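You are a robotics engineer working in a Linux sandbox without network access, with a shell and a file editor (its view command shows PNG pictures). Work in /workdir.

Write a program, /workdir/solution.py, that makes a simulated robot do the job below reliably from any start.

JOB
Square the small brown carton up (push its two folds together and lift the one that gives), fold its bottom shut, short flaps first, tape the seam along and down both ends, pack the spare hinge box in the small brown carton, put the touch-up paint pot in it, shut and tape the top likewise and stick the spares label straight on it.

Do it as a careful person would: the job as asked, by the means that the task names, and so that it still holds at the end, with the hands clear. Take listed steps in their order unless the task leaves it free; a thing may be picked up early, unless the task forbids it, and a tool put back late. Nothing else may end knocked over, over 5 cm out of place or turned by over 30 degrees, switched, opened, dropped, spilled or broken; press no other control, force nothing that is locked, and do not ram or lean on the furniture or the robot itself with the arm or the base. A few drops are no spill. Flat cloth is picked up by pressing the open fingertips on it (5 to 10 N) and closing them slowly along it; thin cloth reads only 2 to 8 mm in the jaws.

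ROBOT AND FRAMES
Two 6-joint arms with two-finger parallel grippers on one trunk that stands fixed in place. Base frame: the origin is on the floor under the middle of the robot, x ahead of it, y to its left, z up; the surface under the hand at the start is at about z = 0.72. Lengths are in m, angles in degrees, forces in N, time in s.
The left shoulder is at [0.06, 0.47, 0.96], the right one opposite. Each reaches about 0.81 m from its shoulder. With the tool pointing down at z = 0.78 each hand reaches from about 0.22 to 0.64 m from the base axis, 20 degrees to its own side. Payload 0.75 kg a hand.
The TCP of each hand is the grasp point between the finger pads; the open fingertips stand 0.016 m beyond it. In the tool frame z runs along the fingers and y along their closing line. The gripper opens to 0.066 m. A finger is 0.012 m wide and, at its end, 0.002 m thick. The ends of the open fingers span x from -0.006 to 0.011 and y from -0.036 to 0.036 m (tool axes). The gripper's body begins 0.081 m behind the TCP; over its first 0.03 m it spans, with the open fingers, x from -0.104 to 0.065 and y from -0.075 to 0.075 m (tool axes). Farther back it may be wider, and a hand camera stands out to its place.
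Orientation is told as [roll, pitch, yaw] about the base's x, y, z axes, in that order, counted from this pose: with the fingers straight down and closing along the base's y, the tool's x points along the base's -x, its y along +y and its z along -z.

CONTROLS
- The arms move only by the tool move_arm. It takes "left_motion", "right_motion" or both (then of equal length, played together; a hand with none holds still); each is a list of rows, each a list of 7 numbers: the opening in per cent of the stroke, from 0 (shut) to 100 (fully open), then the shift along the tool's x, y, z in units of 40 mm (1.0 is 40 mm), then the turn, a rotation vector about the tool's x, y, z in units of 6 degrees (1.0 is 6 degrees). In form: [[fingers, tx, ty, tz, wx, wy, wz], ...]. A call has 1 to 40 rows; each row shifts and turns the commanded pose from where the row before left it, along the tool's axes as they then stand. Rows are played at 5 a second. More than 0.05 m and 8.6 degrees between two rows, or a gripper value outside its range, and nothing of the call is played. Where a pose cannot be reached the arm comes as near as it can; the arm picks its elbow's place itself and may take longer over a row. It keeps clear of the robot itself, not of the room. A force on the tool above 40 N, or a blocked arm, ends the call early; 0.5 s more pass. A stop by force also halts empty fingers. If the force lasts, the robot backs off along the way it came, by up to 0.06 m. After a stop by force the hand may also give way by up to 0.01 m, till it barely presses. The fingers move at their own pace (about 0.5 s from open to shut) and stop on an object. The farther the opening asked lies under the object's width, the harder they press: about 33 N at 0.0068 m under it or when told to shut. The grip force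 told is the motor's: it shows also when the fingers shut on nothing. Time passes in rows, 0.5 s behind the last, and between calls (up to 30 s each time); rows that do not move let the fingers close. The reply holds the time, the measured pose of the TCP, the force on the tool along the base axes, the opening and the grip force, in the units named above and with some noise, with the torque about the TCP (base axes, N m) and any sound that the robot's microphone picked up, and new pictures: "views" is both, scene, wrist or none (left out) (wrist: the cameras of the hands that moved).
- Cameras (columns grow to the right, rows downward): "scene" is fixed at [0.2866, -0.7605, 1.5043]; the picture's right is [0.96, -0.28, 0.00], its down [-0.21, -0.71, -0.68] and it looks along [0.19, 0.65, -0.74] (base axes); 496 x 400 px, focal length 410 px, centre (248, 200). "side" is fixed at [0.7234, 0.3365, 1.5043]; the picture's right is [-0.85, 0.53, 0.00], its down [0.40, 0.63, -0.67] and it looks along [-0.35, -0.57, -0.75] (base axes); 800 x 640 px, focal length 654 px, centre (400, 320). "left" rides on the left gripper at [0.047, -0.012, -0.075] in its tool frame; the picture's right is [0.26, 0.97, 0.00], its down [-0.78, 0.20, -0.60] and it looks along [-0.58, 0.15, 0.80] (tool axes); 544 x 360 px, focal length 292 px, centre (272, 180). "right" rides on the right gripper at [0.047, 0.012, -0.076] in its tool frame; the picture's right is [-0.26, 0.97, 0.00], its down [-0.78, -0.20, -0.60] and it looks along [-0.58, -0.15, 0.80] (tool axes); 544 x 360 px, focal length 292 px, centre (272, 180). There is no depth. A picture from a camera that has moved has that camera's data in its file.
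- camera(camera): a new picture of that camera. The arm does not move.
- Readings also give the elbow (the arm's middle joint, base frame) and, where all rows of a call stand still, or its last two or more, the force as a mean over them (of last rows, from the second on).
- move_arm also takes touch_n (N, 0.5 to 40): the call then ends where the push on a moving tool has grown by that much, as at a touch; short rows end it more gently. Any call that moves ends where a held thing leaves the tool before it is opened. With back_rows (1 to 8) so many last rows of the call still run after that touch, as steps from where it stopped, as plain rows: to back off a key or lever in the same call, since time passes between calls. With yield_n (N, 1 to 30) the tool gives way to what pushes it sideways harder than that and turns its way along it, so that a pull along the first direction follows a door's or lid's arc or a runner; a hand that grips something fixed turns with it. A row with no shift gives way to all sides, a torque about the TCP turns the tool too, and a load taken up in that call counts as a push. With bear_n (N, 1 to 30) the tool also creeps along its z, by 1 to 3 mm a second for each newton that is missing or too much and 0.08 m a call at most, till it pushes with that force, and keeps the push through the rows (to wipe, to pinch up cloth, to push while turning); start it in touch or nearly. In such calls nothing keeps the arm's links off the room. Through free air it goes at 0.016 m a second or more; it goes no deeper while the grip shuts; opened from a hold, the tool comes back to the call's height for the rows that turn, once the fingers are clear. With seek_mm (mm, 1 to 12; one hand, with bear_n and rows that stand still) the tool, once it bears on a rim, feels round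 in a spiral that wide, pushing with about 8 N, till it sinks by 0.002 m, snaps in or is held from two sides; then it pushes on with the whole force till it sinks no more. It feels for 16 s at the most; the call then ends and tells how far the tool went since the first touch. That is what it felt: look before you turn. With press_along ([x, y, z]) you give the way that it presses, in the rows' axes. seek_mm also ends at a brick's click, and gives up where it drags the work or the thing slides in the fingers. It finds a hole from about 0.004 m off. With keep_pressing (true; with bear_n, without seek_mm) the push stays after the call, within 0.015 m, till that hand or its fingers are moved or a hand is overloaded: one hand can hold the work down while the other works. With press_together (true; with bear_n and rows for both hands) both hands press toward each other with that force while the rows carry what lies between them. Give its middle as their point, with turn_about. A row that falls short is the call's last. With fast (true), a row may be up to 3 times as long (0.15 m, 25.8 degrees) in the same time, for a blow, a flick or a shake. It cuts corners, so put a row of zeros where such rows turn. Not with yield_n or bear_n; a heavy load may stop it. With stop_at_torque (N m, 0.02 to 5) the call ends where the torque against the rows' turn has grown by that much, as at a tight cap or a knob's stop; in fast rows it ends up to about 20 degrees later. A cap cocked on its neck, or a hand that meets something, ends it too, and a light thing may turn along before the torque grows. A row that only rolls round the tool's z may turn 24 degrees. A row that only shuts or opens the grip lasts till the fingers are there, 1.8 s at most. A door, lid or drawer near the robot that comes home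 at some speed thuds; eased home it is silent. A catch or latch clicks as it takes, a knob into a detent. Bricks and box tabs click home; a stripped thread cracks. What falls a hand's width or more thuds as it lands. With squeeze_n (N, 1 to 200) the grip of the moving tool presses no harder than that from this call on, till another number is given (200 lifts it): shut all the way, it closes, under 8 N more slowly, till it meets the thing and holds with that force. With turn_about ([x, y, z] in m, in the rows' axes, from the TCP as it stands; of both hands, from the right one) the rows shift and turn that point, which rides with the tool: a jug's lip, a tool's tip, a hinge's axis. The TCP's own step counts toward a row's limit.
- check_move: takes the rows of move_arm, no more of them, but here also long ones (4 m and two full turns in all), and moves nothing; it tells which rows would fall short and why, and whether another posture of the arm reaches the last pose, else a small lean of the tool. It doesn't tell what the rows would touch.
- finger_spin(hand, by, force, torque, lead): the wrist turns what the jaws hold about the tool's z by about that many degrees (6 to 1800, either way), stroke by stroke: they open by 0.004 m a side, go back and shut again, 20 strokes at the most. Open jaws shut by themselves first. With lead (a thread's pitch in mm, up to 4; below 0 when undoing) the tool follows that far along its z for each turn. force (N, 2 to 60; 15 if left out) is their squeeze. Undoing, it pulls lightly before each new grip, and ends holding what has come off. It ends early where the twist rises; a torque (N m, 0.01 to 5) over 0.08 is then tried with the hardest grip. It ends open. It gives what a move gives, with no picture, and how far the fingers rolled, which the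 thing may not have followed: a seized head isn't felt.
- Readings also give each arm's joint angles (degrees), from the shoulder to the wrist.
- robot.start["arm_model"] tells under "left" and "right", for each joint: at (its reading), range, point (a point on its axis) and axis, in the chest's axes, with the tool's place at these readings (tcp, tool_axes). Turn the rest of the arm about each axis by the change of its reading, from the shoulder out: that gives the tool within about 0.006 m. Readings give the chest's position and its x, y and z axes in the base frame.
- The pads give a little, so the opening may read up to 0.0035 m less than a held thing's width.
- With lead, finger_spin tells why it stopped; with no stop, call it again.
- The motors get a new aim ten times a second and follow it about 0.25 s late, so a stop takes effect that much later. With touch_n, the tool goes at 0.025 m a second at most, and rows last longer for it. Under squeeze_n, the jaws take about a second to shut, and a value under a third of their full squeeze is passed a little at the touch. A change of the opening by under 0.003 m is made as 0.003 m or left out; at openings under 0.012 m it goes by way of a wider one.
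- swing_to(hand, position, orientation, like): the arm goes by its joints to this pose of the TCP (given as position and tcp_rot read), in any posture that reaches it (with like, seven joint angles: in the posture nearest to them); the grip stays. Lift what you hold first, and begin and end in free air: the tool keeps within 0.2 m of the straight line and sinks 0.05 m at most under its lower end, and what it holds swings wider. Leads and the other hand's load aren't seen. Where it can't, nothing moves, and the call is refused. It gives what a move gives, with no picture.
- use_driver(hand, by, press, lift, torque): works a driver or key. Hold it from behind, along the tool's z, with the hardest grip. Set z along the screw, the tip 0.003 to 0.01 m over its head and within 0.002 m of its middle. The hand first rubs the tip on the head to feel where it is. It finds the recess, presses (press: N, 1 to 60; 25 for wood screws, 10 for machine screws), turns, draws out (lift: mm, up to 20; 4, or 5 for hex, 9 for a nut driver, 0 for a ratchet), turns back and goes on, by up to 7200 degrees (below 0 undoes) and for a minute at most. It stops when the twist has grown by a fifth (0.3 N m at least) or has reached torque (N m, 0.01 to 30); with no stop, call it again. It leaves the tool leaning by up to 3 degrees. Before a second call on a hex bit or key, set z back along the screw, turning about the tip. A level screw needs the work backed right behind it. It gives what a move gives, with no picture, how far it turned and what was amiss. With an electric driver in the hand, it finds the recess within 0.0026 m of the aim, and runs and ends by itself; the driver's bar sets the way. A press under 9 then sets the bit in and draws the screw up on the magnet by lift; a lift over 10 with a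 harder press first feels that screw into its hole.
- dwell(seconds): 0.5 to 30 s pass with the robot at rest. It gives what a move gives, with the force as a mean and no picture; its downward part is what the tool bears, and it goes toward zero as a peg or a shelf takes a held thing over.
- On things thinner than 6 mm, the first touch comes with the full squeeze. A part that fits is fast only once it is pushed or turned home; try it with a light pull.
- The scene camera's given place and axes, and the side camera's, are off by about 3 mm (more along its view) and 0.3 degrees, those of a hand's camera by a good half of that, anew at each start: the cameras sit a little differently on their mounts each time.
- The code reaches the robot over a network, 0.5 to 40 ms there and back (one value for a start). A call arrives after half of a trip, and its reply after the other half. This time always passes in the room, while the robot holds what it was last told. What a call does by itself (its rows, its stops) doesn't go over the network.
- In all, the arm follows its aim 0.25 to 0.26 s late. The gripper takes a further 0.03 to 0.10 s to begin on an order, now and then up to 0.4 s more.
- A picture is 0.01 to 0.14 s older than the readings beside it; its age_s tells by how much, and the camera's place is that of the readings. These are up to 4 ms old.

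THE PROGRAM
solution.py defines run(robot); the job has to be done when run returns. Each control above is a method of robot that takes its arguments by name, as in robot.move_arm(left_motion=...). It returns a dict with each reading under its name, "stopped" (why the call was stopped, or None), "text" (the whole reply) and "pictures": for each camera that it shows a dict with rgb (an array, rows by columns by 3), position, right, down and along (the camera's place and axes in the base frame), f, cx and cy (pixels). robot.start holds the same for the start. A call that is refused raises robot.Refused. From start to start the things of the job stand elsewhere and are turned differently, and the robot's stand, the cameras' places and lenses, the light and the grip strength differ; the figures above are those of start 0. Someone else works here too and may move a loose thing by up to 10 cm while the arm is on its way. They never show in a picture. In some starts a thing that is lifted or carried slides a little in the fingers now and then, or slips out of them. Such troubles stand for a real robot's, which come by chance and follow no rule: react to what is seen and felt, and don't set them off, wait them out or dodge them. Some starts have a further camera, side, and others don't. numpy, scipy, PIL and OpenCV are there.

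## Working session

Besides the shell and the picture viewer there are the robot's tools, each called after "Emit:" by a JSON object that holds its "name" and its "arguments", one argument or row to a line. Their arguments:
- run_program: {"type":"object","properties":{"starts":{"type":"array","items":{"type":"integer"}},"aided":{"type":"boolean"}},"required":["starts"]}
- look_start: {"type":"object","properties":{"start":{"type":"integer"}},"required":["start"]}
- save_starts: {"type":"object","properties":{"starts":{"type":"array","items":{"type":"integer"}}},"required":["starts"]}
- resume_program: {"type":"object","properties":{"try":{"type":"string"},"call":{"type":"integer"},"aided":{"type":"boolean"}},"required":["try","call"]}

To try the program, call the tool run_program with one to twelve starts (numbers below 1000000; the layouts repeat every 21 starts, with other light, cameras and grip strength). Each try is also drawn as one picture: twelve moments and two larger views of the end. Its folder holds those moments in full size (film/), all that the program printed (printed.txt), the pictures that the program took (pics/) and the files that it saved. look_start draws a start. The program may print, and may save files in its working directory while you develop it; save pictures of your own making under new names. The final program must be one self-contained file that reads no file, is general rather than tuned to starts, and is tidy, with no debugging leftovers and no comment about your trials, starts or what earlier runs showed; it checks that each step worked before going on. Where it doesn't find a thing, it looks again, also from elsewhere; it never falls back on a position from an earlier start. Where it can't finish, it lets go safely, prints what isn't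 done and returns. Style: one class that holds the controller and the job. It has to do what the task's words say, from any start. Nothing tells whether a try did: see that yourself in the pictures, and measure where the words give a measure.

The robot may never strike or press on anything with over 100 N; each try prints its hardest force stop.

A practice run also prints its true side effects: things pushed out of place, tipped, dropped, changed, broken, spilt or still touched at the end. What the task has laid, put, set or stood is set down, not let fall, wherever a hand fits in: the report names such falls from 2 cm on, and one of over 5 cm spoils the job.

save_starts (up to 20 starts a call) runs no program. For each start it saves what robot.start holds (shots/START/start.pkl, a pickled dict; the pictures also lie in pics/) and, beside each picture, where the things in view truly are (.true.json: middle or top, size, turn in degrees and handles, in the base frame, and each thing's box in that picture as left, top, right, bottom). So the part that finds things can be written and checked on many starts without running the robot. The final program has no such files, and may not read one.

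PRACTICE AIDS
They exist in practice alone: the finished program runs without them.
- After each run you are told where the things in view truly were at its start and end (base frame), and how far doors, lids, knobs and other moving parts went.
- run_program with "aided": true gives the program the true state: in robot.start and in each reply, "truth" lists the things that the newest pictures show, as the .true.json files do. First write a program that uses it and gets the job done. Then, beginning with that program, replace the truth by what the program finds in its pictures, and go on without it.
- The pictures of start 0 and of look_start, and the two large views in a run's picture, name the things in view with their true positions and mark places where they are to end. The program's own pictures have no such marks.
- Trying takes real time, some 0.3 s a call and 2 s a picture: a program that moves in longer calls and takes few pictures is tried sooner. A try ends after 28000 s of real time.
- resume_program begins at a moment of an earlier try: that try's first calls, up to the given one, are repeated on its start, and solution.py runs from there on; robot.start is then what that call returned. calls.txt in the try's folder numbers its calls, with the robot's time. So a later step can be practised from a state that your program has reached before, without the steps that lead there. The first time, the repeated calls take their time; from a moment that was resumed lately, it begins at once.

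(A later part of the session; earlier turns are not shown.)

```bash
cd /workdir && cat src/q_flaps.py src/r_tape.py
```

```text
    # ----- flaps

    def on_flap(self, place, side, along, radius, fold):
        """A point in the middle of the thickness of the left (side 1) or right (side -1) long flap."""
        across = SHORT / 2 + 0.0005 - radius * sind(fold)
        return at(place, along, side * across, self.rim + 0.001 + radius * cosd(fold))

    def flap_grip(self, hand, place, spread):
        """A hand's grip from above on the long flap on its side; spread moves it toward the hand's end."""
        a = axes(place)[0]
        side, lean = (1, -30 - 160 * spread) if hand == 'left' else (-1, 15)
        point = self.on_flap(place, side, -side * spread, 0.069, self.flaps[1 + side])
        return point, frame(-Z * cosd(lean) - a * sind(lean), x=-a)

    def grip_flaps(self, hands, spread, later=()):
        """Takes hold of the long flaps, in postures that last through the later places."""
        grips = {hand: self.flap_grip(hand, self.place, spread) for hand in hands}
        later = [{hand: self.flap_grip(hand, place, spread) for hand in hands} for place in later]
        self.travel(**ways(both(grips, backed, 0.07), grips, *later), grip={hand: OPEN for hand in hands})
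        self.move(0.6, **grips)
        self.settle(*hands)
        self.fingers(**{hand: SHUT for hand in hands})
        return all(0.001 < self.opening(hand) < 0.008 for hand in hands)

    def working_place(self):
        """Where the standing carton is best folded and taped: the gun has room, and the arms reach, at both ends."""
        def guns(place):
            return [gun_at(place, along, self.rim - 0.043, slope)
                    for along, slope in ((LONG / 2 + 0.025, 102), (-LONG / 2 - 0.025, 34))]

        def bulk(place):
            return [balls_on(standing_panels(place, self.rim, np.zeros(4)))] + [
                np.vstack([placed_balls(gun, GUN_BALLS), balls_at(compose(gun, GUN_GRASP), 0.02)])
                for gun in guns(place)]

        def spare_reach(place):
            return min(elbow_bend('left', self.astride('left', place, 0.101, 0.003)) - 52,
                       *[elbow_bend('right', compose(gun, GUN_GRASP)) - 74 for gun in guns(place)])

        return self.roomiest(vec(0.36, -0.09, -30), bulk, np.arange(-2, 3) / 100, (-0.02, -0.01, 0, 0.01), (-4, 0, 4),
                             spare_reach)

    def turn_by_flaps(self, to):
        """Carries the standing carton by its long flaps, just clear of the table, to a place."""
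        places = places_between(self.place, to, 6)
        spread = 0.075 if self.place[2] < -50 else 0.03
        if self.grip_flaps(HANDS, spread, places):
            stops = [{hand: shifted(self.flap_grip(hand, place, spread), Z * 0.008) for hand in HANDS}
                     for place in places]
            if self.play(self.by_lines(ways(*stops, both(stops[-1], shifted, -Z * 0.009)), 0.5), rest=1):
                self.place = to
        self.let_go(*HANDS)

    def astride(self, hand, place, along, height, tilt=12):
        """A hand's fingers one behind the other over the carton's end on its side, from the short flap's hinge."""
        end = -1 if hand == 'left' else 1
        point = at(place, end * along, end * 0.01 * (tilt < 20), self.rim - 0.003 + height)
        return fingertip(point, leaning(-axes(place)[1] * end, tilt))

    def fold_short_flaps(self):
        """Folds each short flap down into the carton and pinches it toward its wall: it then springs back only
        as far as level, and is pinched closer if it does not. The other hand holds the opposite end meanwhile."""
        def astride(hand, *stop):
            return self.astride(hand, self.place, *stop)

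        def poses(hand):
            arc = [(0.153 - 0.052 * sind(fold) + 0.004 * cosd(fold), 0.058 * cosd(fold) + 0.003 * sind(fold))
                   for fold in (-25, 0, 25, 50, 70, 90)]
            return [astride(hand, *stop) for stop in [(0.175, 0.11, 28)] + arc + [(0.101, -0.05)]]

        gap = 0.023 if self.flaps[1::2].max() < 15 else 0.015
        over, on = astride('right', 0.122, 0.11), astride('right', 0.122, 0.025)
        self.travel(left=poses('left'), right=[over, on] + poses('right'), grip=dict(left=OPEN, right=OPEN))
        if self.flaps[3] < 15:
            self.move(0.7, right=on)
            self.fingers(right=SHUT)
        for hand in HANDS:
            if hand == 'right':
                self.fingers(right=OPEN)
                self.move(0.8, right=[over, poses(hand)[0]])
            self.move(0.6, **{hand: poses(hand)[1:-1]})
            self.move(0.4, **{hand: poses(hand)[-1]})
            self.move(0.06, **{hand: astride(hand, END - gap / 2, -0.052)}, grip={hand: OPEN * gap / 0.066},
                      gradually=True, rest=3)
        self.call('dwell', seconds=3)
        self.move(0.12, **{hand: astride(hand, 0.108, -0.05) for hand in HANDS}, grip=dict(left=OPEN, right=OPEN),
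                  gradually=True)
        self.move(0.7, **{hand: [astride(hand, 0.108, 0.03), astride(hand, 0.12, 0.11, 28)] for hand in HANDS})
        self.flaps[1::2] = 92

    def folding(self, side, fold):
        """A hand's fingertips on the outside of the left (side 1) or right (side -1) long flap."""
        b, radius = axes(self.place)[1], np.interp(fold, [0, 90], [0.068, 0.062])
        point = self.on_flap(self.place, side, -0.02 if side > 0 else 0.03, radius, fold)
        return fingertip(point + (b * side * cosd(fold) + Z * sind(fold)) * 0.003,
                         leaning(rot(Z, 35) @ b if side > 0 else -b, 42), x=-0.005 * np.clip((48 - fold) / 10, -1, 1))

    def fold_long_flap(self, hand):
        """Folds the long flap on a hand's side shut and keeps it down."""
        side = 1 if hand == 'left' else -1
        arc = [self.folding(side, fold) for fold in np.linspace(min(self.flaps[1 + side], 60) - 22, 90, 7)]
        self.travel(**{hand: [shifted(arc[0], (Z + axes(self.place)[1] * side) * 0.02)] + arc},
                    grip={hand: SHUT if side > 0 else OPEN})
        inward = -axes(self.place)[1] * side
        # The left hand, which holds the other flap while the right one is folded, leans against the push.
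        self.move(0.6, **{hand: arc[1]})
        self.move(0.5, **{hand: arc[2:4]}, push={'left': -inward * 4, hand: inward * 4})
        self.move(0.5, **{hand: arc[4:]}, push={'left': inward * 0, hand: -Z * 4})
        self.move(push={hand: -Z * 6}, rest=2)
        if self.pose(hand)[0][2] > arc[-1][0][2] + 0.012:
            self.flaps[1::2] = 60
            raise Mishap(f'the {hand} flap does not shut over the short ones')
        self.flaps[1 + side] = 90

    def on_seam(self):
        """The left hand's pose that holds both long flaps down, near the near end."""
        toward = rot(Z, -45) @ -axes(self.place)[0]
        return fingertip(at(self.place, -0.07, 0, self.rim + 0.003), leaning(toward, 40), x=0.005)

    def fold_long_flaps(self):
        """Folds the right long flap and then the left one; the left hand ends holding both down."""
        if self.flaps[2] < 20 and not self.grip_flaps(['left'], 0.02):
            raise Mishap('the left flap cannot be held')
        self.fold_long_flap('right')
        if self.flaps[2] < 20:
            self.let_go('left')
        self.see_carton('left')
        self.fold_long_flap('left')
        b, hold = axes(self.place)[1], self.on_seam()
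        clear = shifted(self.folding(1, 30), Z * 0.04 + b * 0.02)
        self.move(0.7, left=[self.folding(1, 70), self.folding(1, 40), clear], push=dict(left=b * 0))
        self.move(0.8, left=shifted(hold, Z * 0.08 + b * 0.02), grip=dict(left=OPEN))
        self.move(0.5, left=[shifted(hold, Z * 0.04 + b * 0.01), hold], push=dict(left=-Z * 5), rest=2)
        self.move(0.6, right=[self.folding(-1, 70), shifted(self.folding(-1, 70), (Z - b) * 0.06)],
                  push=dict(right=b * 0))
        self.see_carton('right')

    def shut_flaps(self):
        """Folds the upper flaps, the short ones first. The left hand ends holding them down."""
        to = self.working_place()
        for _ in range(4):
            if self.flaps[::2].max() < 20 and not self.is_at(to, 0.02, 6):
                self.turn_by_flaps(to)
            elif not self.is_at(to, 0.035, 9, along=0.06):
                self.slide(to, 90, SHORT / 2 + 0.002, self.rim - 0.06)
            else:
                break
            self.see_carton(*HANDS)
        else:
            raise Mishap('the carton cannot be brought to its place')
        for _ in range(2):
            if self.flaps[1::2].min() < 82:
                self.fold_short_flaps()
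                self.see_carton(*HANDS)
        self.flaps[1::2] = np.maximum(self.flaps[1::2], 90)
        if self.flaps[::2].min() < 85:
            self.fold_long_flaps()
        else:
            hold = self.on_seam()
            self.travel(left=[shifted(hold, Z * 0.06), hold], grip=dict(left=OPEN))
            self.move(0.5, left=hold, push=dict(left=-Z * 5), rest=2)

    # ----- tape

    def hoisting(self, place):
        """Poses that lift the gun from its place, nearly level. It sinks in the fingers till its handle meets the
        gripper's body. It rolls and veers so that the wrist stays bent, and comes nearer where the arm is stretched."""
        out = (at(place) - SHOULDER['right'])[:2]
        nearer = -unit(out) * np.clip(norm(out) - 0.44, 0, 0.12)

        def way(roll, veer):
            poses = []
            for height, share in ((0.012, 0), (0.05, 0.2), (0.09, 0.6), (0.14, 0.9), (0.2, 1)):
                turned = place + vec(*nearer, veer) * share
                R = rot(Z, turned[2]) @ rot(Y, 10 * share) @ rot(X, roll * share)
                poses.append((at(turned, *GUN_GRASP[0][:2], GUN_HEIGHT + GUN_GRASP[0][2] + height), R @ GUN_GRASP[1]))
            room = max([self.room('right', q, poses) for q in ik_all('right', *poses[0])[:1]], default=-99)
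            return min(room, 18) - abs(veer) / 15 - abs(roll) / 8, poses

        return max((way(roll, veer) for roll in (0, 10, -10, 20, -20) for veer in (0, 15, 30, -15, -30, -45)),
                   key=lambda choice: choice[0])[1]

    def grasp_gun(self):
        """Takes the gun by its handle and hoists it."""
        place = self.find('gun', 'right')
        lying = at(place, height=GUN_HEIGHT), rot(Z, place[2])
        grasp, hoist = compose(lying, GUN_GRASP), self.hoisting(place)
        self.travel(right=[shifted(grasp, Z * 0.07), grasp] + hoist, grip=dict(right=80), rest=2)
        if not self.still_there('gun', 'right'):
            raise Mishap('the gun has been moved')
        if not self.gun_astray and (self.gun_home is None or norm(at(place) - at(self.gun_home)) > 0.03):
            self.gun_home = place
        self.move(0.6, right=grasp)
        self.settle('right')
        self.gun_astray = True
        self.fingers(right=SHUT, squeeze_n=200)
        if not 0.016 < self.opening('right') < 0.028:
            raise Mishap('the fingers have missed the gun')
        self.hold_gun(compose(inverse(self.pose('right')), lying))
        self.move(0.6, right=hoist)
        self.see_gun_in_hand()

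    def take_gun(self):
        """Takes the gun while the left hand keeps the flaps down."""
        for _ in range(3):
            try:
                return self.grasp_gun()
            except Mishap as why:
                if self.held['right'] or isinstance(why, Unseen):
                    raise
                print(f'Taking the gun again: {why}.')
                self.stay(left=-Z * 5)
                self.move(0.2, left=[shifted(self.on_seam(), Z * 0.003), self.on_seam()], push=dict(left=-Z * 8))
                self.back_off('right')
        raise Mishap('the gun cannot be taken')

    def see_gun_in_hand(self):
        in_hand = gun_in_hand(self.look('right'), self.pose('right'), self.in_hand)
        if in_hand is None:
            raise Mishap('the gun is not to be seen in the fingers')
        self.hold_gun(in_hand)

    def hold_gun(self, in_hand):
        self.in_hand, self.held['right'] = in_hand, 'gun'
        self.load['right'] = 5.4, in_hand[0] + in_hand[1] @ vec(-0.026, -0.009, 0)
        self.point['right'] = in_hand[0] + in_hand[1] @ ROLLER
        self.carried['right'] = placed_balls(in_hand, GUN_BALLS)
        self.blocks.pop('gun', None)

    def put_back(self, hand):
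        """Sets what a hand holds down where it was taken from."""
        name = self.held[hand]
        if name == 'gun':
            way = self.hoisting(self.gun_home)[::-1]
            self.way_back[name], self.things[name] = way + [shifted(way[-1], -Z * 0.012)], self.gun_home
        way = self.way_back[name]
        self.travel(**{hand: way}, speed=0.8)
        self.move(0.5, **{hand: way[:-1]})
        self.release(hand)
        self.gun_astray &= name != 'gun'
        self.move(0.2, **{hand: way[-1]}, rest=2)
        self.fingers(**{hand: 80 if name == 'gun' else OPEN}, squeeze_n=200)
        self.shift(hand, Z * 0.07, 0.6)

    def tidy_gun(self):
        """Takes a gun that has slipped out of the fingers back to its place."""
        if self.gun_astray:
            off = self.find('gun', 'right') - self.gun_home
            if norm(off[:2]) > 0.025 or abs(wrap(off[2])) > 12:
                self.grasp_gun()
                self.put_back('right')

    def roller(self):
        """Where the gun's roller is, in the carton's axes and from the middle of its top."""
        p, R = self.pose('right')
        return rot(Z, -self.place[2]) @ (p + R @ self.point['right'] - at(self.place, height=self.rim + 0.002))

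    def rolling(self, along, height, slope):
        """The tool's pose that puts the roller at a place over the seam."""
        gun = gun_at(moved(self.place, 0, self.aside), along, self.rim + 0.002 + height, slope)
        return compose(gun, inverse(self.in_hand))

    def roll_to(self, stops, force, speed=0.3, **options):
        """Moves the roller through some stops, and steers it back over the seam. Tells whether the tape was cut."""
        self.move(speed, right=[self.rolling(*stop) for stop in stops], push=dict(right=force), **options)
        self.aside = np.clip(self.aside - 0.6 * self.roller()[1], -0.012, 0.012)
        return 'snap' in self.reply['text']

    def bear_on(self, stop, direction, wanted, force):
        """The tape takes only under a firm push, and the soft arm and grip give back some of what they are told.
        Tells the force to ask for to get the wanted one."""
        for _ in range(4):
            lack = wanted - self.pushing('right', direction)
            if lack < 0.4:
                break
            force = min(force + 1.2 * lack, 2 * wanted)
            self.roll_to([stop], direction * force, rest=3)
        return force

    def tape_far_end(self):
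        """Runs the roller up the far end wall and onto the top."""
        a, r, wall = axes(self.place)[0], ROLLER_RADIUS, END + ROLLER_RADIUS
        self.aside = 0.0
        steep = next((slope for slope in (104, 101, 98)
                      if elbow_bend('right', self.rolling(wall, -0.03, slope)) > 70), 95)
        stops = (END + 0.04, 0.03, 90), (END + 0.03, -0.04, steep), (0, r, 85), (-wall, -0.05, 35)
        self.travel(right=[self.rolling(*stop) for stop in stops], speed=0.8, rest=2)
        self.see_gun_in_hand()
        self.move(0.5, right=self.rolling(*stops[1]))
        self.settle('right')
        self.move(push=dict(left=-Z * 10), rest=1)
        self.roll_to([(wall, -0.04, steep)], a * 0)
        self.roll_to([(wall, -0.04, steep)], -a * 6, rest=3)
        force = self.bear_on((wall, -0.04, steep), -a, 6, 6)
        self.roll_to([(wall, -0.002, steep)], -a * force)
        low = np.clip(-self.roller()[2], 0, 0.015)
        if low > 0.005:
            self.roll_to([(wall, low - 0.002, steep)], -a * force)
        along = END + r * 0.3
        self.roll_to([(END + r * 0.8, r * 0.6 + low, steep - 4), (along, r + low + 0.004, steep - 8)], -a * 2.5, 0.15)
        # The tape drags on the roller, which has to be past the edge before it presses.
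        for _ in range(6):
            if self.roller()[0] > END - 0.011:
                along, low = along - 0.006, low + np.clip(r + 0.003 - self.roller()[2], 0, 0.004)
                self.roll_to([(along, r + low + 0.004, steep - 10)], -a * 2.5)
        self.roll_to([(along - 0.005, r, 88)], -Z * 9 - a * 2.5, rest=2)
        if self.roller()[2] < 0.002:
            raise Mishap('the roller has dropped off the far edge')
        self.roll_to([(END - 0.04, r, 88)], -Z * 11 - a)

    def hold_beside_seam(self):
        """The roller now keeps the flaps down: the left hand makes way and holds the carton beside the seam."""
        b = axes(self.place)[1]
        hold = fingertip(at(self.place, 0, 0.062, self.rim + 0.002), leaning(rot(Z, 30) @ b, 45), x=0.005)
        self.shift('left', Z * 0.025, 0.3, push=dict(left=b * 0))
        self.move(0.6, left=shifted(hold, Z * 0.025), grip=dict(left=SHUT))
        self.move(0.3, left=hold)
        self.move(push=dict(left=-Z * 9), rest=3)

    def tape_along(self):
        """Runs the roller along the seam up to the near edge. Only a steep gun presses hard without turning in
        the fingers."""
        a = axes(self.place)[0]
        for along in (0.04, 0, -0.04, -0.08, -0.118, -0.123, -0.129, -0.136):
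            if self.roller()[0] > 0.006 - END:
                lag = self.goal['right'][0] - self.joints('right')[0]
                self.trim['right'][0] = np.clip(self.trim['right'][0] + 0.8 * lag, -3, 3)
                self.roll_to([(along, ROLLER_RADIUS, 88)], -Z * 11 - a)

    def tape_near_end(self):
        """Runs the roller over the near edge and down the end wall, and tilts the gun till its blade cuts."""
        (a, b), r, wall = axes(self.place), ROLLER_RADIUS, -END - ROLLER_RADIUS
        self.roll_to([(0.008 - END, r, 70), (0.004 - END, r, 37)], -Z * 2 - a, 0.4)
        self.roll_to([(-END - r * 0.8, r * 0.5, 35), (wall - 0.002, -0.008, 34)], -Z * 3 - a, 0.15)
        for past in (0.012, 0.022, 0.032):
            if self.roller()[2] > -0.005 or self.roller()[0] > wall:
                self.roll_to([(wall - past, -0.008, 34)], -Z * 3 - a, 0.15)
        if self.roller()[2] > -0.003:
            raise Mishap('the roller does not get over the near edge')
        self.trim['right'][0] = 0
        for depth in (0.009, 0.02, 0.024):
            self.roll_to([(wall, -depth, 34)], a * 5.5, 0.2, rest=4)
            force = self.bear_on((wall, -depth, 34), a, 5.8, 5.5)
            self.roll_to([(wall, -0.03, 34)], a * force - Z * 2, 0.2)
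            if self.roller()[2] < -0.017:
                break
            # The roller has caught on the wall's upper edge.
            self.roll_to([(wall - 0.003, -0.02, 34)], -Z * 2 - a, 0.1, rest=2)
        self.roll_to([(wall, -0.05, 34)], a * force - Z * 2, 0.2)
        for slope in (43, 48, 53, 58, 64):
            if self.roll_to([(wall, -0.05, slope)], a * force, 0.4, rest=1):
                break
        self.roll_to([(-END - 0.04, -0.04, slope), (-END - 0.06, 0.08, 60)], a * 0, 0.45)
        hold = self.aim('left')
        self.move(0.5, left=[shifted(hold, Z * 0.03), shifted(hold, Z * 0.1 + b * 0.06)], push=dict(left=a * 0))

    def taped_at(self, along):
        """Whether the last pictures show tape on both sides of the seam: on the top or, beyond it, down an end wall."""
        (a, b), side = axes(self.place), np.sign(along)
        pose = ((at(self.place, along, 0, self.rim + 0.003), frame(Z, y=b)) if abs(along) < END
                else (at(self.place, side * END, 0, self.rim + END - abs(along)), frame(a * side, y=b)))
        panels = standing_panels(self.place, self.rim, np.full(4, 90))
        return tape_shows(self.views, pose, panels) > 0.43

    def check_tape(self):
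        """Looks whether the tape shows all along the seam and on both ends. After three passes, less will do."""
        self.see_carton(*HANDS, ends=True)
        shows = [self.taped_at(side * along)
                 for along in (0.02, 0.05, 0.08, 0.11, END + 0.013, END + 0.035) for side in (1, -1)]
        self.taped = all(shows) or self.passes > 2 and self.flaps[::2].min() > 85 and any(shows[:8])
        if self.taped:
            self.flaps, self.passes = np.full(4, 90.0), 0
            self.note_carton()
        if self.taped and not all(shows):
            self.doubts.append(f'the tape on the {"bottom" if self.rim == HIGH_RIM else "top"} does not show all along')

    def shut_and_tape(self):
        """Shuts the upper end and tapes it; again where some of the tape does not show."""
        if self.passes:
            self.check_tape()
        while not self.taped:
            if self.passes > 3:
                raise Mishap('no tape holds the flaps')
            self.shut_flaps()
            self.take_gun()
            self.passes += 1
            self.tape_far_end()
            self.hold_beside_seam()
            self.tape_along()
            self.tape_near_end()
            self.put_back('right')
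            self.check_tape()

    # ----- turning over

    def turn_over(self):
        """Turns the carton, end over end, onto its taped bottom."""
        if self.rim == LOW_RIM:
            return
        half = SHORT / 2 + 0.002

        def stop(place, height, roll):
            b = axes(place)[1]
            return at(place, height=height), b, rot(b, roll) @ -Z, 12 * cosd(roll)

        def bulk(height, roll, rim):
            return lambda place: [balls_on(standing_panels(place, rim, np.zeros(4))),
                                  self.pinched_bulk(stop(place, height, roll), half + 0.02)]

        xs, ys, headings = (-0.03, -0.015, 0), (-0.02, 0, 0.02), (0, 8, 16)
        start = self.roomiest(vec(0.355, -0.08, -4), bulk(0.128, 0, HIGH_RIM), xs, ys, headings)
        end = self.roomiest(vec(0.36, -0.085, -4), bulk(0.061, 180, LOW_RIM), xs, ys, headings)
        for _ in range(3):
            self.slide(start, 90, half, HIGH_RIM - 0.07)
            self.see_carton(*HANDS)
            if self.is_at(start, 0.015, 7, along=0.06):
                break
        high = vec(0.36, -0.08, 0)
        stops = [stop(self.place, 0.128, 0), stop(self.place, 0.145, 0)]
        stops += [stop(high, 0.2, roll) for roll in range(0, 181, 30)] + [stop(end, 0.09, 180), stop(end, 0.061, 180)]
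        self.pinch_and_turn(stops, half, 10)
        self.place, self.rim, self.flaps, self.taped = end, LOW_RIM, np.zeros(4), False
        self.see_carton(*HANDS)
```

```bash
cd /workdir && ls runs | tail -12; grep -h "still " runs/095*/trace.txt runs/094*/trace.txt runs/093*/trace.txt | awk '{print $3,$4,$5,$6,$7}' | sort | tr '\n' ';'; echo; sed -n 1,140p src/e_fit.py
```

```text
094_start1020
094_start1021
094_start1022
094_start1023
095_start1024
095_start1025
095_start1026
095_start1027
095_start1028
095_start2016
095_start2017
095_start2018
box 0.05 [91 12 -1];box 0.16 [3 3 1];box 0.18 [3 2 -1];box 0.23 [-6 -3 -2];box 0.26 [1 2 0];box 0.26 [2 1 0];box 0.26 [3 1 2];box 0.28 [1 1 1];box 0.28 [3 1 2];box 0.28 [4 1 0];box 0.29 [2 1 0];box 0.3 [-3 -1 -1];box 0.3 [0 -5 0];box 0.3 [4 2 1];box 0.31 [-3 -3 1];box 0.32 [4 1 1];box 0.33 [-1 -1 0];box 0.33 [-2 0 0];box 0.33 [0 -1 2];box 0.33 [10 4 1];box 0.34 [3 3 0];box 0.35 [2 2 0];box 0.36 [-1 -1 0];box 0.36 [1 -1 0];box 0.36 [3 -1 -1];box 0.37 [2 1 1];box 0.37 [3 0 1];box 0.38 [3 -1 0];box 0.42 [2 -1 1];gun 0.25 [-4 -1 1];gun 0.36 [-1 -1 0];gun 0.37 [-1 -2 0];gun 0.37 [-2 -2 -1];gun 0.37 [-2 1 -1];gun 0.37 [4 1 0];gun 0.37 [4 2 0];gun 0.37 [4 2 0];gun 0.37 [6 3 -1];gun 0.38 [-4 -4 0];gun 0.38 [-5 -3 0];gun 0.39 [-2 0 -1];gun 0.39 [0 -4 0];gun 0.39 [0 -5 -1];gun 0.39 [0 0 0];gun 0.39 [1 0 -1];gun 0.39 [1 2 -1];gun 0.39 [3 0 -1];gun 0.39 [3 1 0];gun 0.39 [3 2 -1];gun 0.39 [5 0 0];gun 0.4 [1 0 0];gun 0.4 [1 1 -1];gun 0.4 [2 -1 0];gun 0.4 [2 0 0];gun 0.4 [2 3 0];gun 0.4 [3 1 0];gun 0.4 [3 2 -1];gun 0.4 [3 2 0];gun 0.4 [3 2 0];gun 0.4 [3 4 0];gun 0.4 [4 -1 0];gun 0.4 [5 3 0];gun 0.41 [0 0 0];gun 0.41 [2 0 0];gun 0.41 [3 0 0];gun 0.41 [3 3 0];gun 0.41 [3 4 0];gun 0.41 [5 3 0];gun 0.42 [1 1 0];gun 0.42 [3 0 0];gun 0.42 [3 3 0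];gun 0.42 [3 3 0];gun 0.43 [0 0 0];gun 0.43 [10 6 0];gun 0.43 [10 7 0];pot 0.19 [-6 -4 0];pot 0.2 [-6 -4 0];pot 0.2 [3 3 0];pot 0.22 [1 1 0];pot 0.22 [2 3 0];pot 0.23 [2 1 0];pot 0.23 [3 -1 0];pot 0.24 [2 3 0];pot 0.25 [-1 -1 0];pot 0.26 [0 2 0];pot 0.32 [3 2 0];pot 0.34 [-3 -2 0];pot 0.34 [2 0 0];pot 0.35 [10 5 0];pot 0.35 [3 1 0];pot 0.36 [-3 -2 0];pot 0.36 [1 1 0];pot 0.37 [0 0 0];pot 0.39 [2 2 0];pot 0.39 [4 -1 0];pot 0.4 [0 -7 0];pot 0.4 [1 -1 0];pot 0.41 [1 -1 0];pot 0.41 [8 6 0];pot 0.43 [1 -2 0];


# ------------------------------------------------------------------ fitting shapes to pictures

# A shape is (edges, panels): the segments that show as edges, and the parallelograms that may hide them.
TURNS = 12
CHANNELS = np.array([(1 / 3, 1 / 3, 1 / 3), (1.5, -1.5, 0), (0, 1, -1)], np.float32)


def edge_maps(view, level):
    """For each direction, how much more like a straight edge each pixel is than its surroundings.
    The picture is halved level times."""
    if ('edges', level) not in view:
        rgb, free = view['rgb'].astype(np.float32), cv2.erode(view['free'], np.ones((5, 5)))
        for _ in range(level):
            rgb, free = cv2.pyrDown(rgb), free[::2, ::2]
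        smooth = cv2.GaussianBlur(cv2.transform(np.log(rgb + 20), CHANNELS), (0, 0), 0.6)
        gx, gy = cv2.Sobel(smooth, -1, 1, 0), cv2.Sobel(smooth, -1, 0, 1)
        v, u = np.mgrid[-5:6, -5:6]
        maps = []
        for k in range(TURNS):
            c, s = float(cosd(180 * k / TURNS)), float(sind(180 * k / TURNS))
            streak = np.exp(-((u * c + v * s) / 3.8) ** 2 - ((v * c - u * s) / 0.8) ** 2)
            across = cv2.filter2D(gy * c - gx * s, -1, streak / streak.sum())
            maps.append(cv2.GaussianBlur(cv2.transform(across * across, np.ones((1, 3))), (0, 0), 1.2))
        strongest = np.max(maps, axis=0)
        scale = cv2.dilate(strongest, np.ones((5, 5))) + 8 * np.percentile(strongest[free > 0], 30) + 1e-4
        maps = [m / scale for m in maps]
        maps = np.array([(m - cv2.blur(m, (15, 15))) * free * 127 for m in maps]).astype(np.int8)
        view['edges', level] = np.pad(maps, ((0, 0), (1, 1), (1, 1))), np.pad(free, 1)
    return view['edges', level]


def pieces(edges, length):
    """The edges cut into pieces: their middles, and their spans from end to end."""
    spans = edges[:, 1] - edges[:, 0]
    counts = np.maximum(np.round(np.linalg.norm(spans, axis=1) / length), 1).astype(int)
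    which = np.repeat(np.arange(len(edges)), counts)
    share = (np.arange(len(which)) - (np.cumsum(counts) - counts)[which] + 0.5) / counts[which]
    return edges[which, 0] + spans[which] * share[:, None], spans[which] / counts[which, None]


def in_sight(eye, points, panels):
    """Which points no panel hides from an eye."""
    normals = np.cross(panels[:, 1], panels[:, 2])
    normals /= np.linalg.norm(normals, axis=1, keepdims=True)
    own_axes = np.linalg.inv(np.stack([panels[:, 1], panels[:, 2], normals], axis=1))
    start, ends = (eye - panels[:, :1]) @ own_axes, (points - panels[:, :1]) @ own_axes
    behind = (start[..., 2] * ends[..., 2] < 0) & (np.abs(ends[..., 2]) > 0.0015)
    hits = start + (ends - start) * (start[..., 2] / np.where(behind, start[..., 2] - ends[..., 2], 1))[..., None]
    return ~(behind & (np.abs(hits[..., :2] - 0.5).max(-1) < 0.5)).any(0)


def support(views, shape, shifts, blur):
    """How well the pictures show a shape's edges, within about blur metres, at each of some shifts;
    and how much of the edges is in view there."""
    edges, panels = shape
    scores, amounts = np.zeros(len(shifts)), np.zeros(len(shifts))
    for view in views:
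        pixel = np.percentile(np.linalg.norm(edges - view['p'], axis=2), 20) / view['f']
        middles, spans = pieces(edges, max(8 * pixel, 1.5 * blur))
        seen = in_sight(view['p'], middles, panels) & ((middles - view['p']) @ view['R'][:, 2] > 0.03)
        if not seen.any():
            continue
        points = middles[seen]
        runs = project(view, points + spans[seen] / 2) - project(view, points - spans[seen] / 2)
        turns = np.round(np.arctan2(runs[:, 1], runs[:, 0]) / np.pi * TURNS).astype(int) % TURNS
        weights = np.float32(np.minimum(np.hypot(*runs.T), 20))
        level = int(np.clip(np.round(np.log2(blur / pixel / 2.6)), 0, 3))
        maps, free = edge_maps(view, level)
        d = np.float32((points - view['p']) @ view['R']) + np.float32(shifts @ view['R'])[:, None]
        zoom = np.float32(view['f'] / 2 ** level) / np.maximum(d[..., 2], 0.01)
        u, v = (np.clip(d[..., k] * zoom + np.float32(view['c'][k] / 2 ** level + 1.5), 0, free.shape[1 - k] - 1)
                .astype(np.int32) for k in (0, 1))
        scores += maps[turns, v, u] @ weights / 127
        amounts += free[v, u] @ weights
    return scores, amounts


def fit(views, shape_of, guess, spans, steps, plane=(X, Y)):
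    """The numbers within guess +- spans at which a shape fits the pictures best, and how well: 1 is perfect.
    The first two numbers shift the shape along the plane's axes."""
    def scan(centre, spans, steps):
        ranges = [np.arange(-round(span / step), round(span / step) + 1) * step for span, step in zip(spans, steps)]
        shifts, found = np.array(list(itertools.product(*ranges[:2]))), []
        for rest in itertools.product(*ranges[2:]):
            scores, amounts = support(views, shape_of(centre + (0, 0, *rest)), shifts @ np.array(plane), steps[0])
            k = scores.argmax()
            found.append((scores[k], centre + (*shifts[k], *rest), scores[k] / (amounts[k] + 100)))
        return sorted(found, key=lambda one: -one[0])

    def refined(one, fractions):
        for fraction in fractions:
            one = scan(one[1], steps * fraction * (2, 2, *[1] * (len(steps) - 2)), steps * fraction)[0]
        return one

    steps, starts = np.array(steps, float), []
    for one in scan(np.array(guess, float), spans, steps):
        if len(starts) < 4 and all((np.abs(one[1] - other[1]) > 1.5 * steps).any() for other in starts):
            starts.append(one)
    best = max((refined(one, (1 / 2, 1 / 3)) for one in starts), key=lambda one: one[0])
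    return refined(best, (1 / 4, 1 / 8, 1 / 8))[1:]


def rims(panels):
    """The four edges of each panel: the one at its corner and first side, the opposite one, and the two others."""
    corners = np.array([(1, 0, 0), (1, 1, 0), (1, 0, 1), (1, 1, 1)]) @ panels
    return corners[:, [(0, 1), (2, 3), (0, 2), (1, 3)]]


def carton_shape(panels):
    """The walls' creases, the flaps' free edges but for a shut seam, and the creases of the flaps that are folded."""
    edges = rims(panels).reshape(4, 3, 4, 2, 3)
    walls, flaps = panels[::3], panels.reshape(4, 3, 3, 3)[:, 1:]
    folded = np.abs(np.einsum('ki,kfi->kf', walls[:, 2], flaps[:, :, 2])) < WALL * FLAP * cosd(20)
    seam = folded[0] & folded[2] & np.array([True, False, True, False])[:, None]
    showing = edges[:, 0, 2], edges[:, 1:, 2:].reshape(-1, 2, 3), edges[:, 1:, 1][~seam], edges[:, 1:, 0][folded]
    return np.vstack(showing), panels


def flap_fold(views, place, rim, flaps, shear, k):
    """How far the standing carton's upper flap k is folded in, and how well its edges show."""
    def trial(fold, blur):
        panels = standing_panels(place, rim, np.where(np.arange(4) == k, fold, flaps), shear)
        scores, amounts = support(views, (rims(panels[[3 * k + 2]])[0, 1:], panels), np.zeros((1, 3)), blur)
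        return scores[0], fold, scores[0] / (amounts[0] + 100)
    rough = max(trial(fold, 0.005) for fold in range(-21, 140 if k % 2 else 100, 3))[1]
    return max(trial(fold, 0.002) for fold in range(rough - 3, rough + 4))[1:]


def cuboid(middle, size):
    corner, sides = np.array(middle) - np.array(size) / 2, np.diag(size)
    panels = np.array([(corner + far * sides[k], sides[k - 1], sides[k - 2]) for k in range(3) for far in (0, 1)])
    return rims(panels)[:, :2].reshape(-1, 2, 3), panels


def drum(x, y, radius, *heights, n=24):
    """An upright cylinder with a circle at each of the heights."""
    ring = np.array([(x + radius * cosd(a), y + radius * sind(a), 0) for a in np.linspace(0, 360, n + 1)])
    low, high = Z * (min(heights) - 0.001), Z * max(heights)
```

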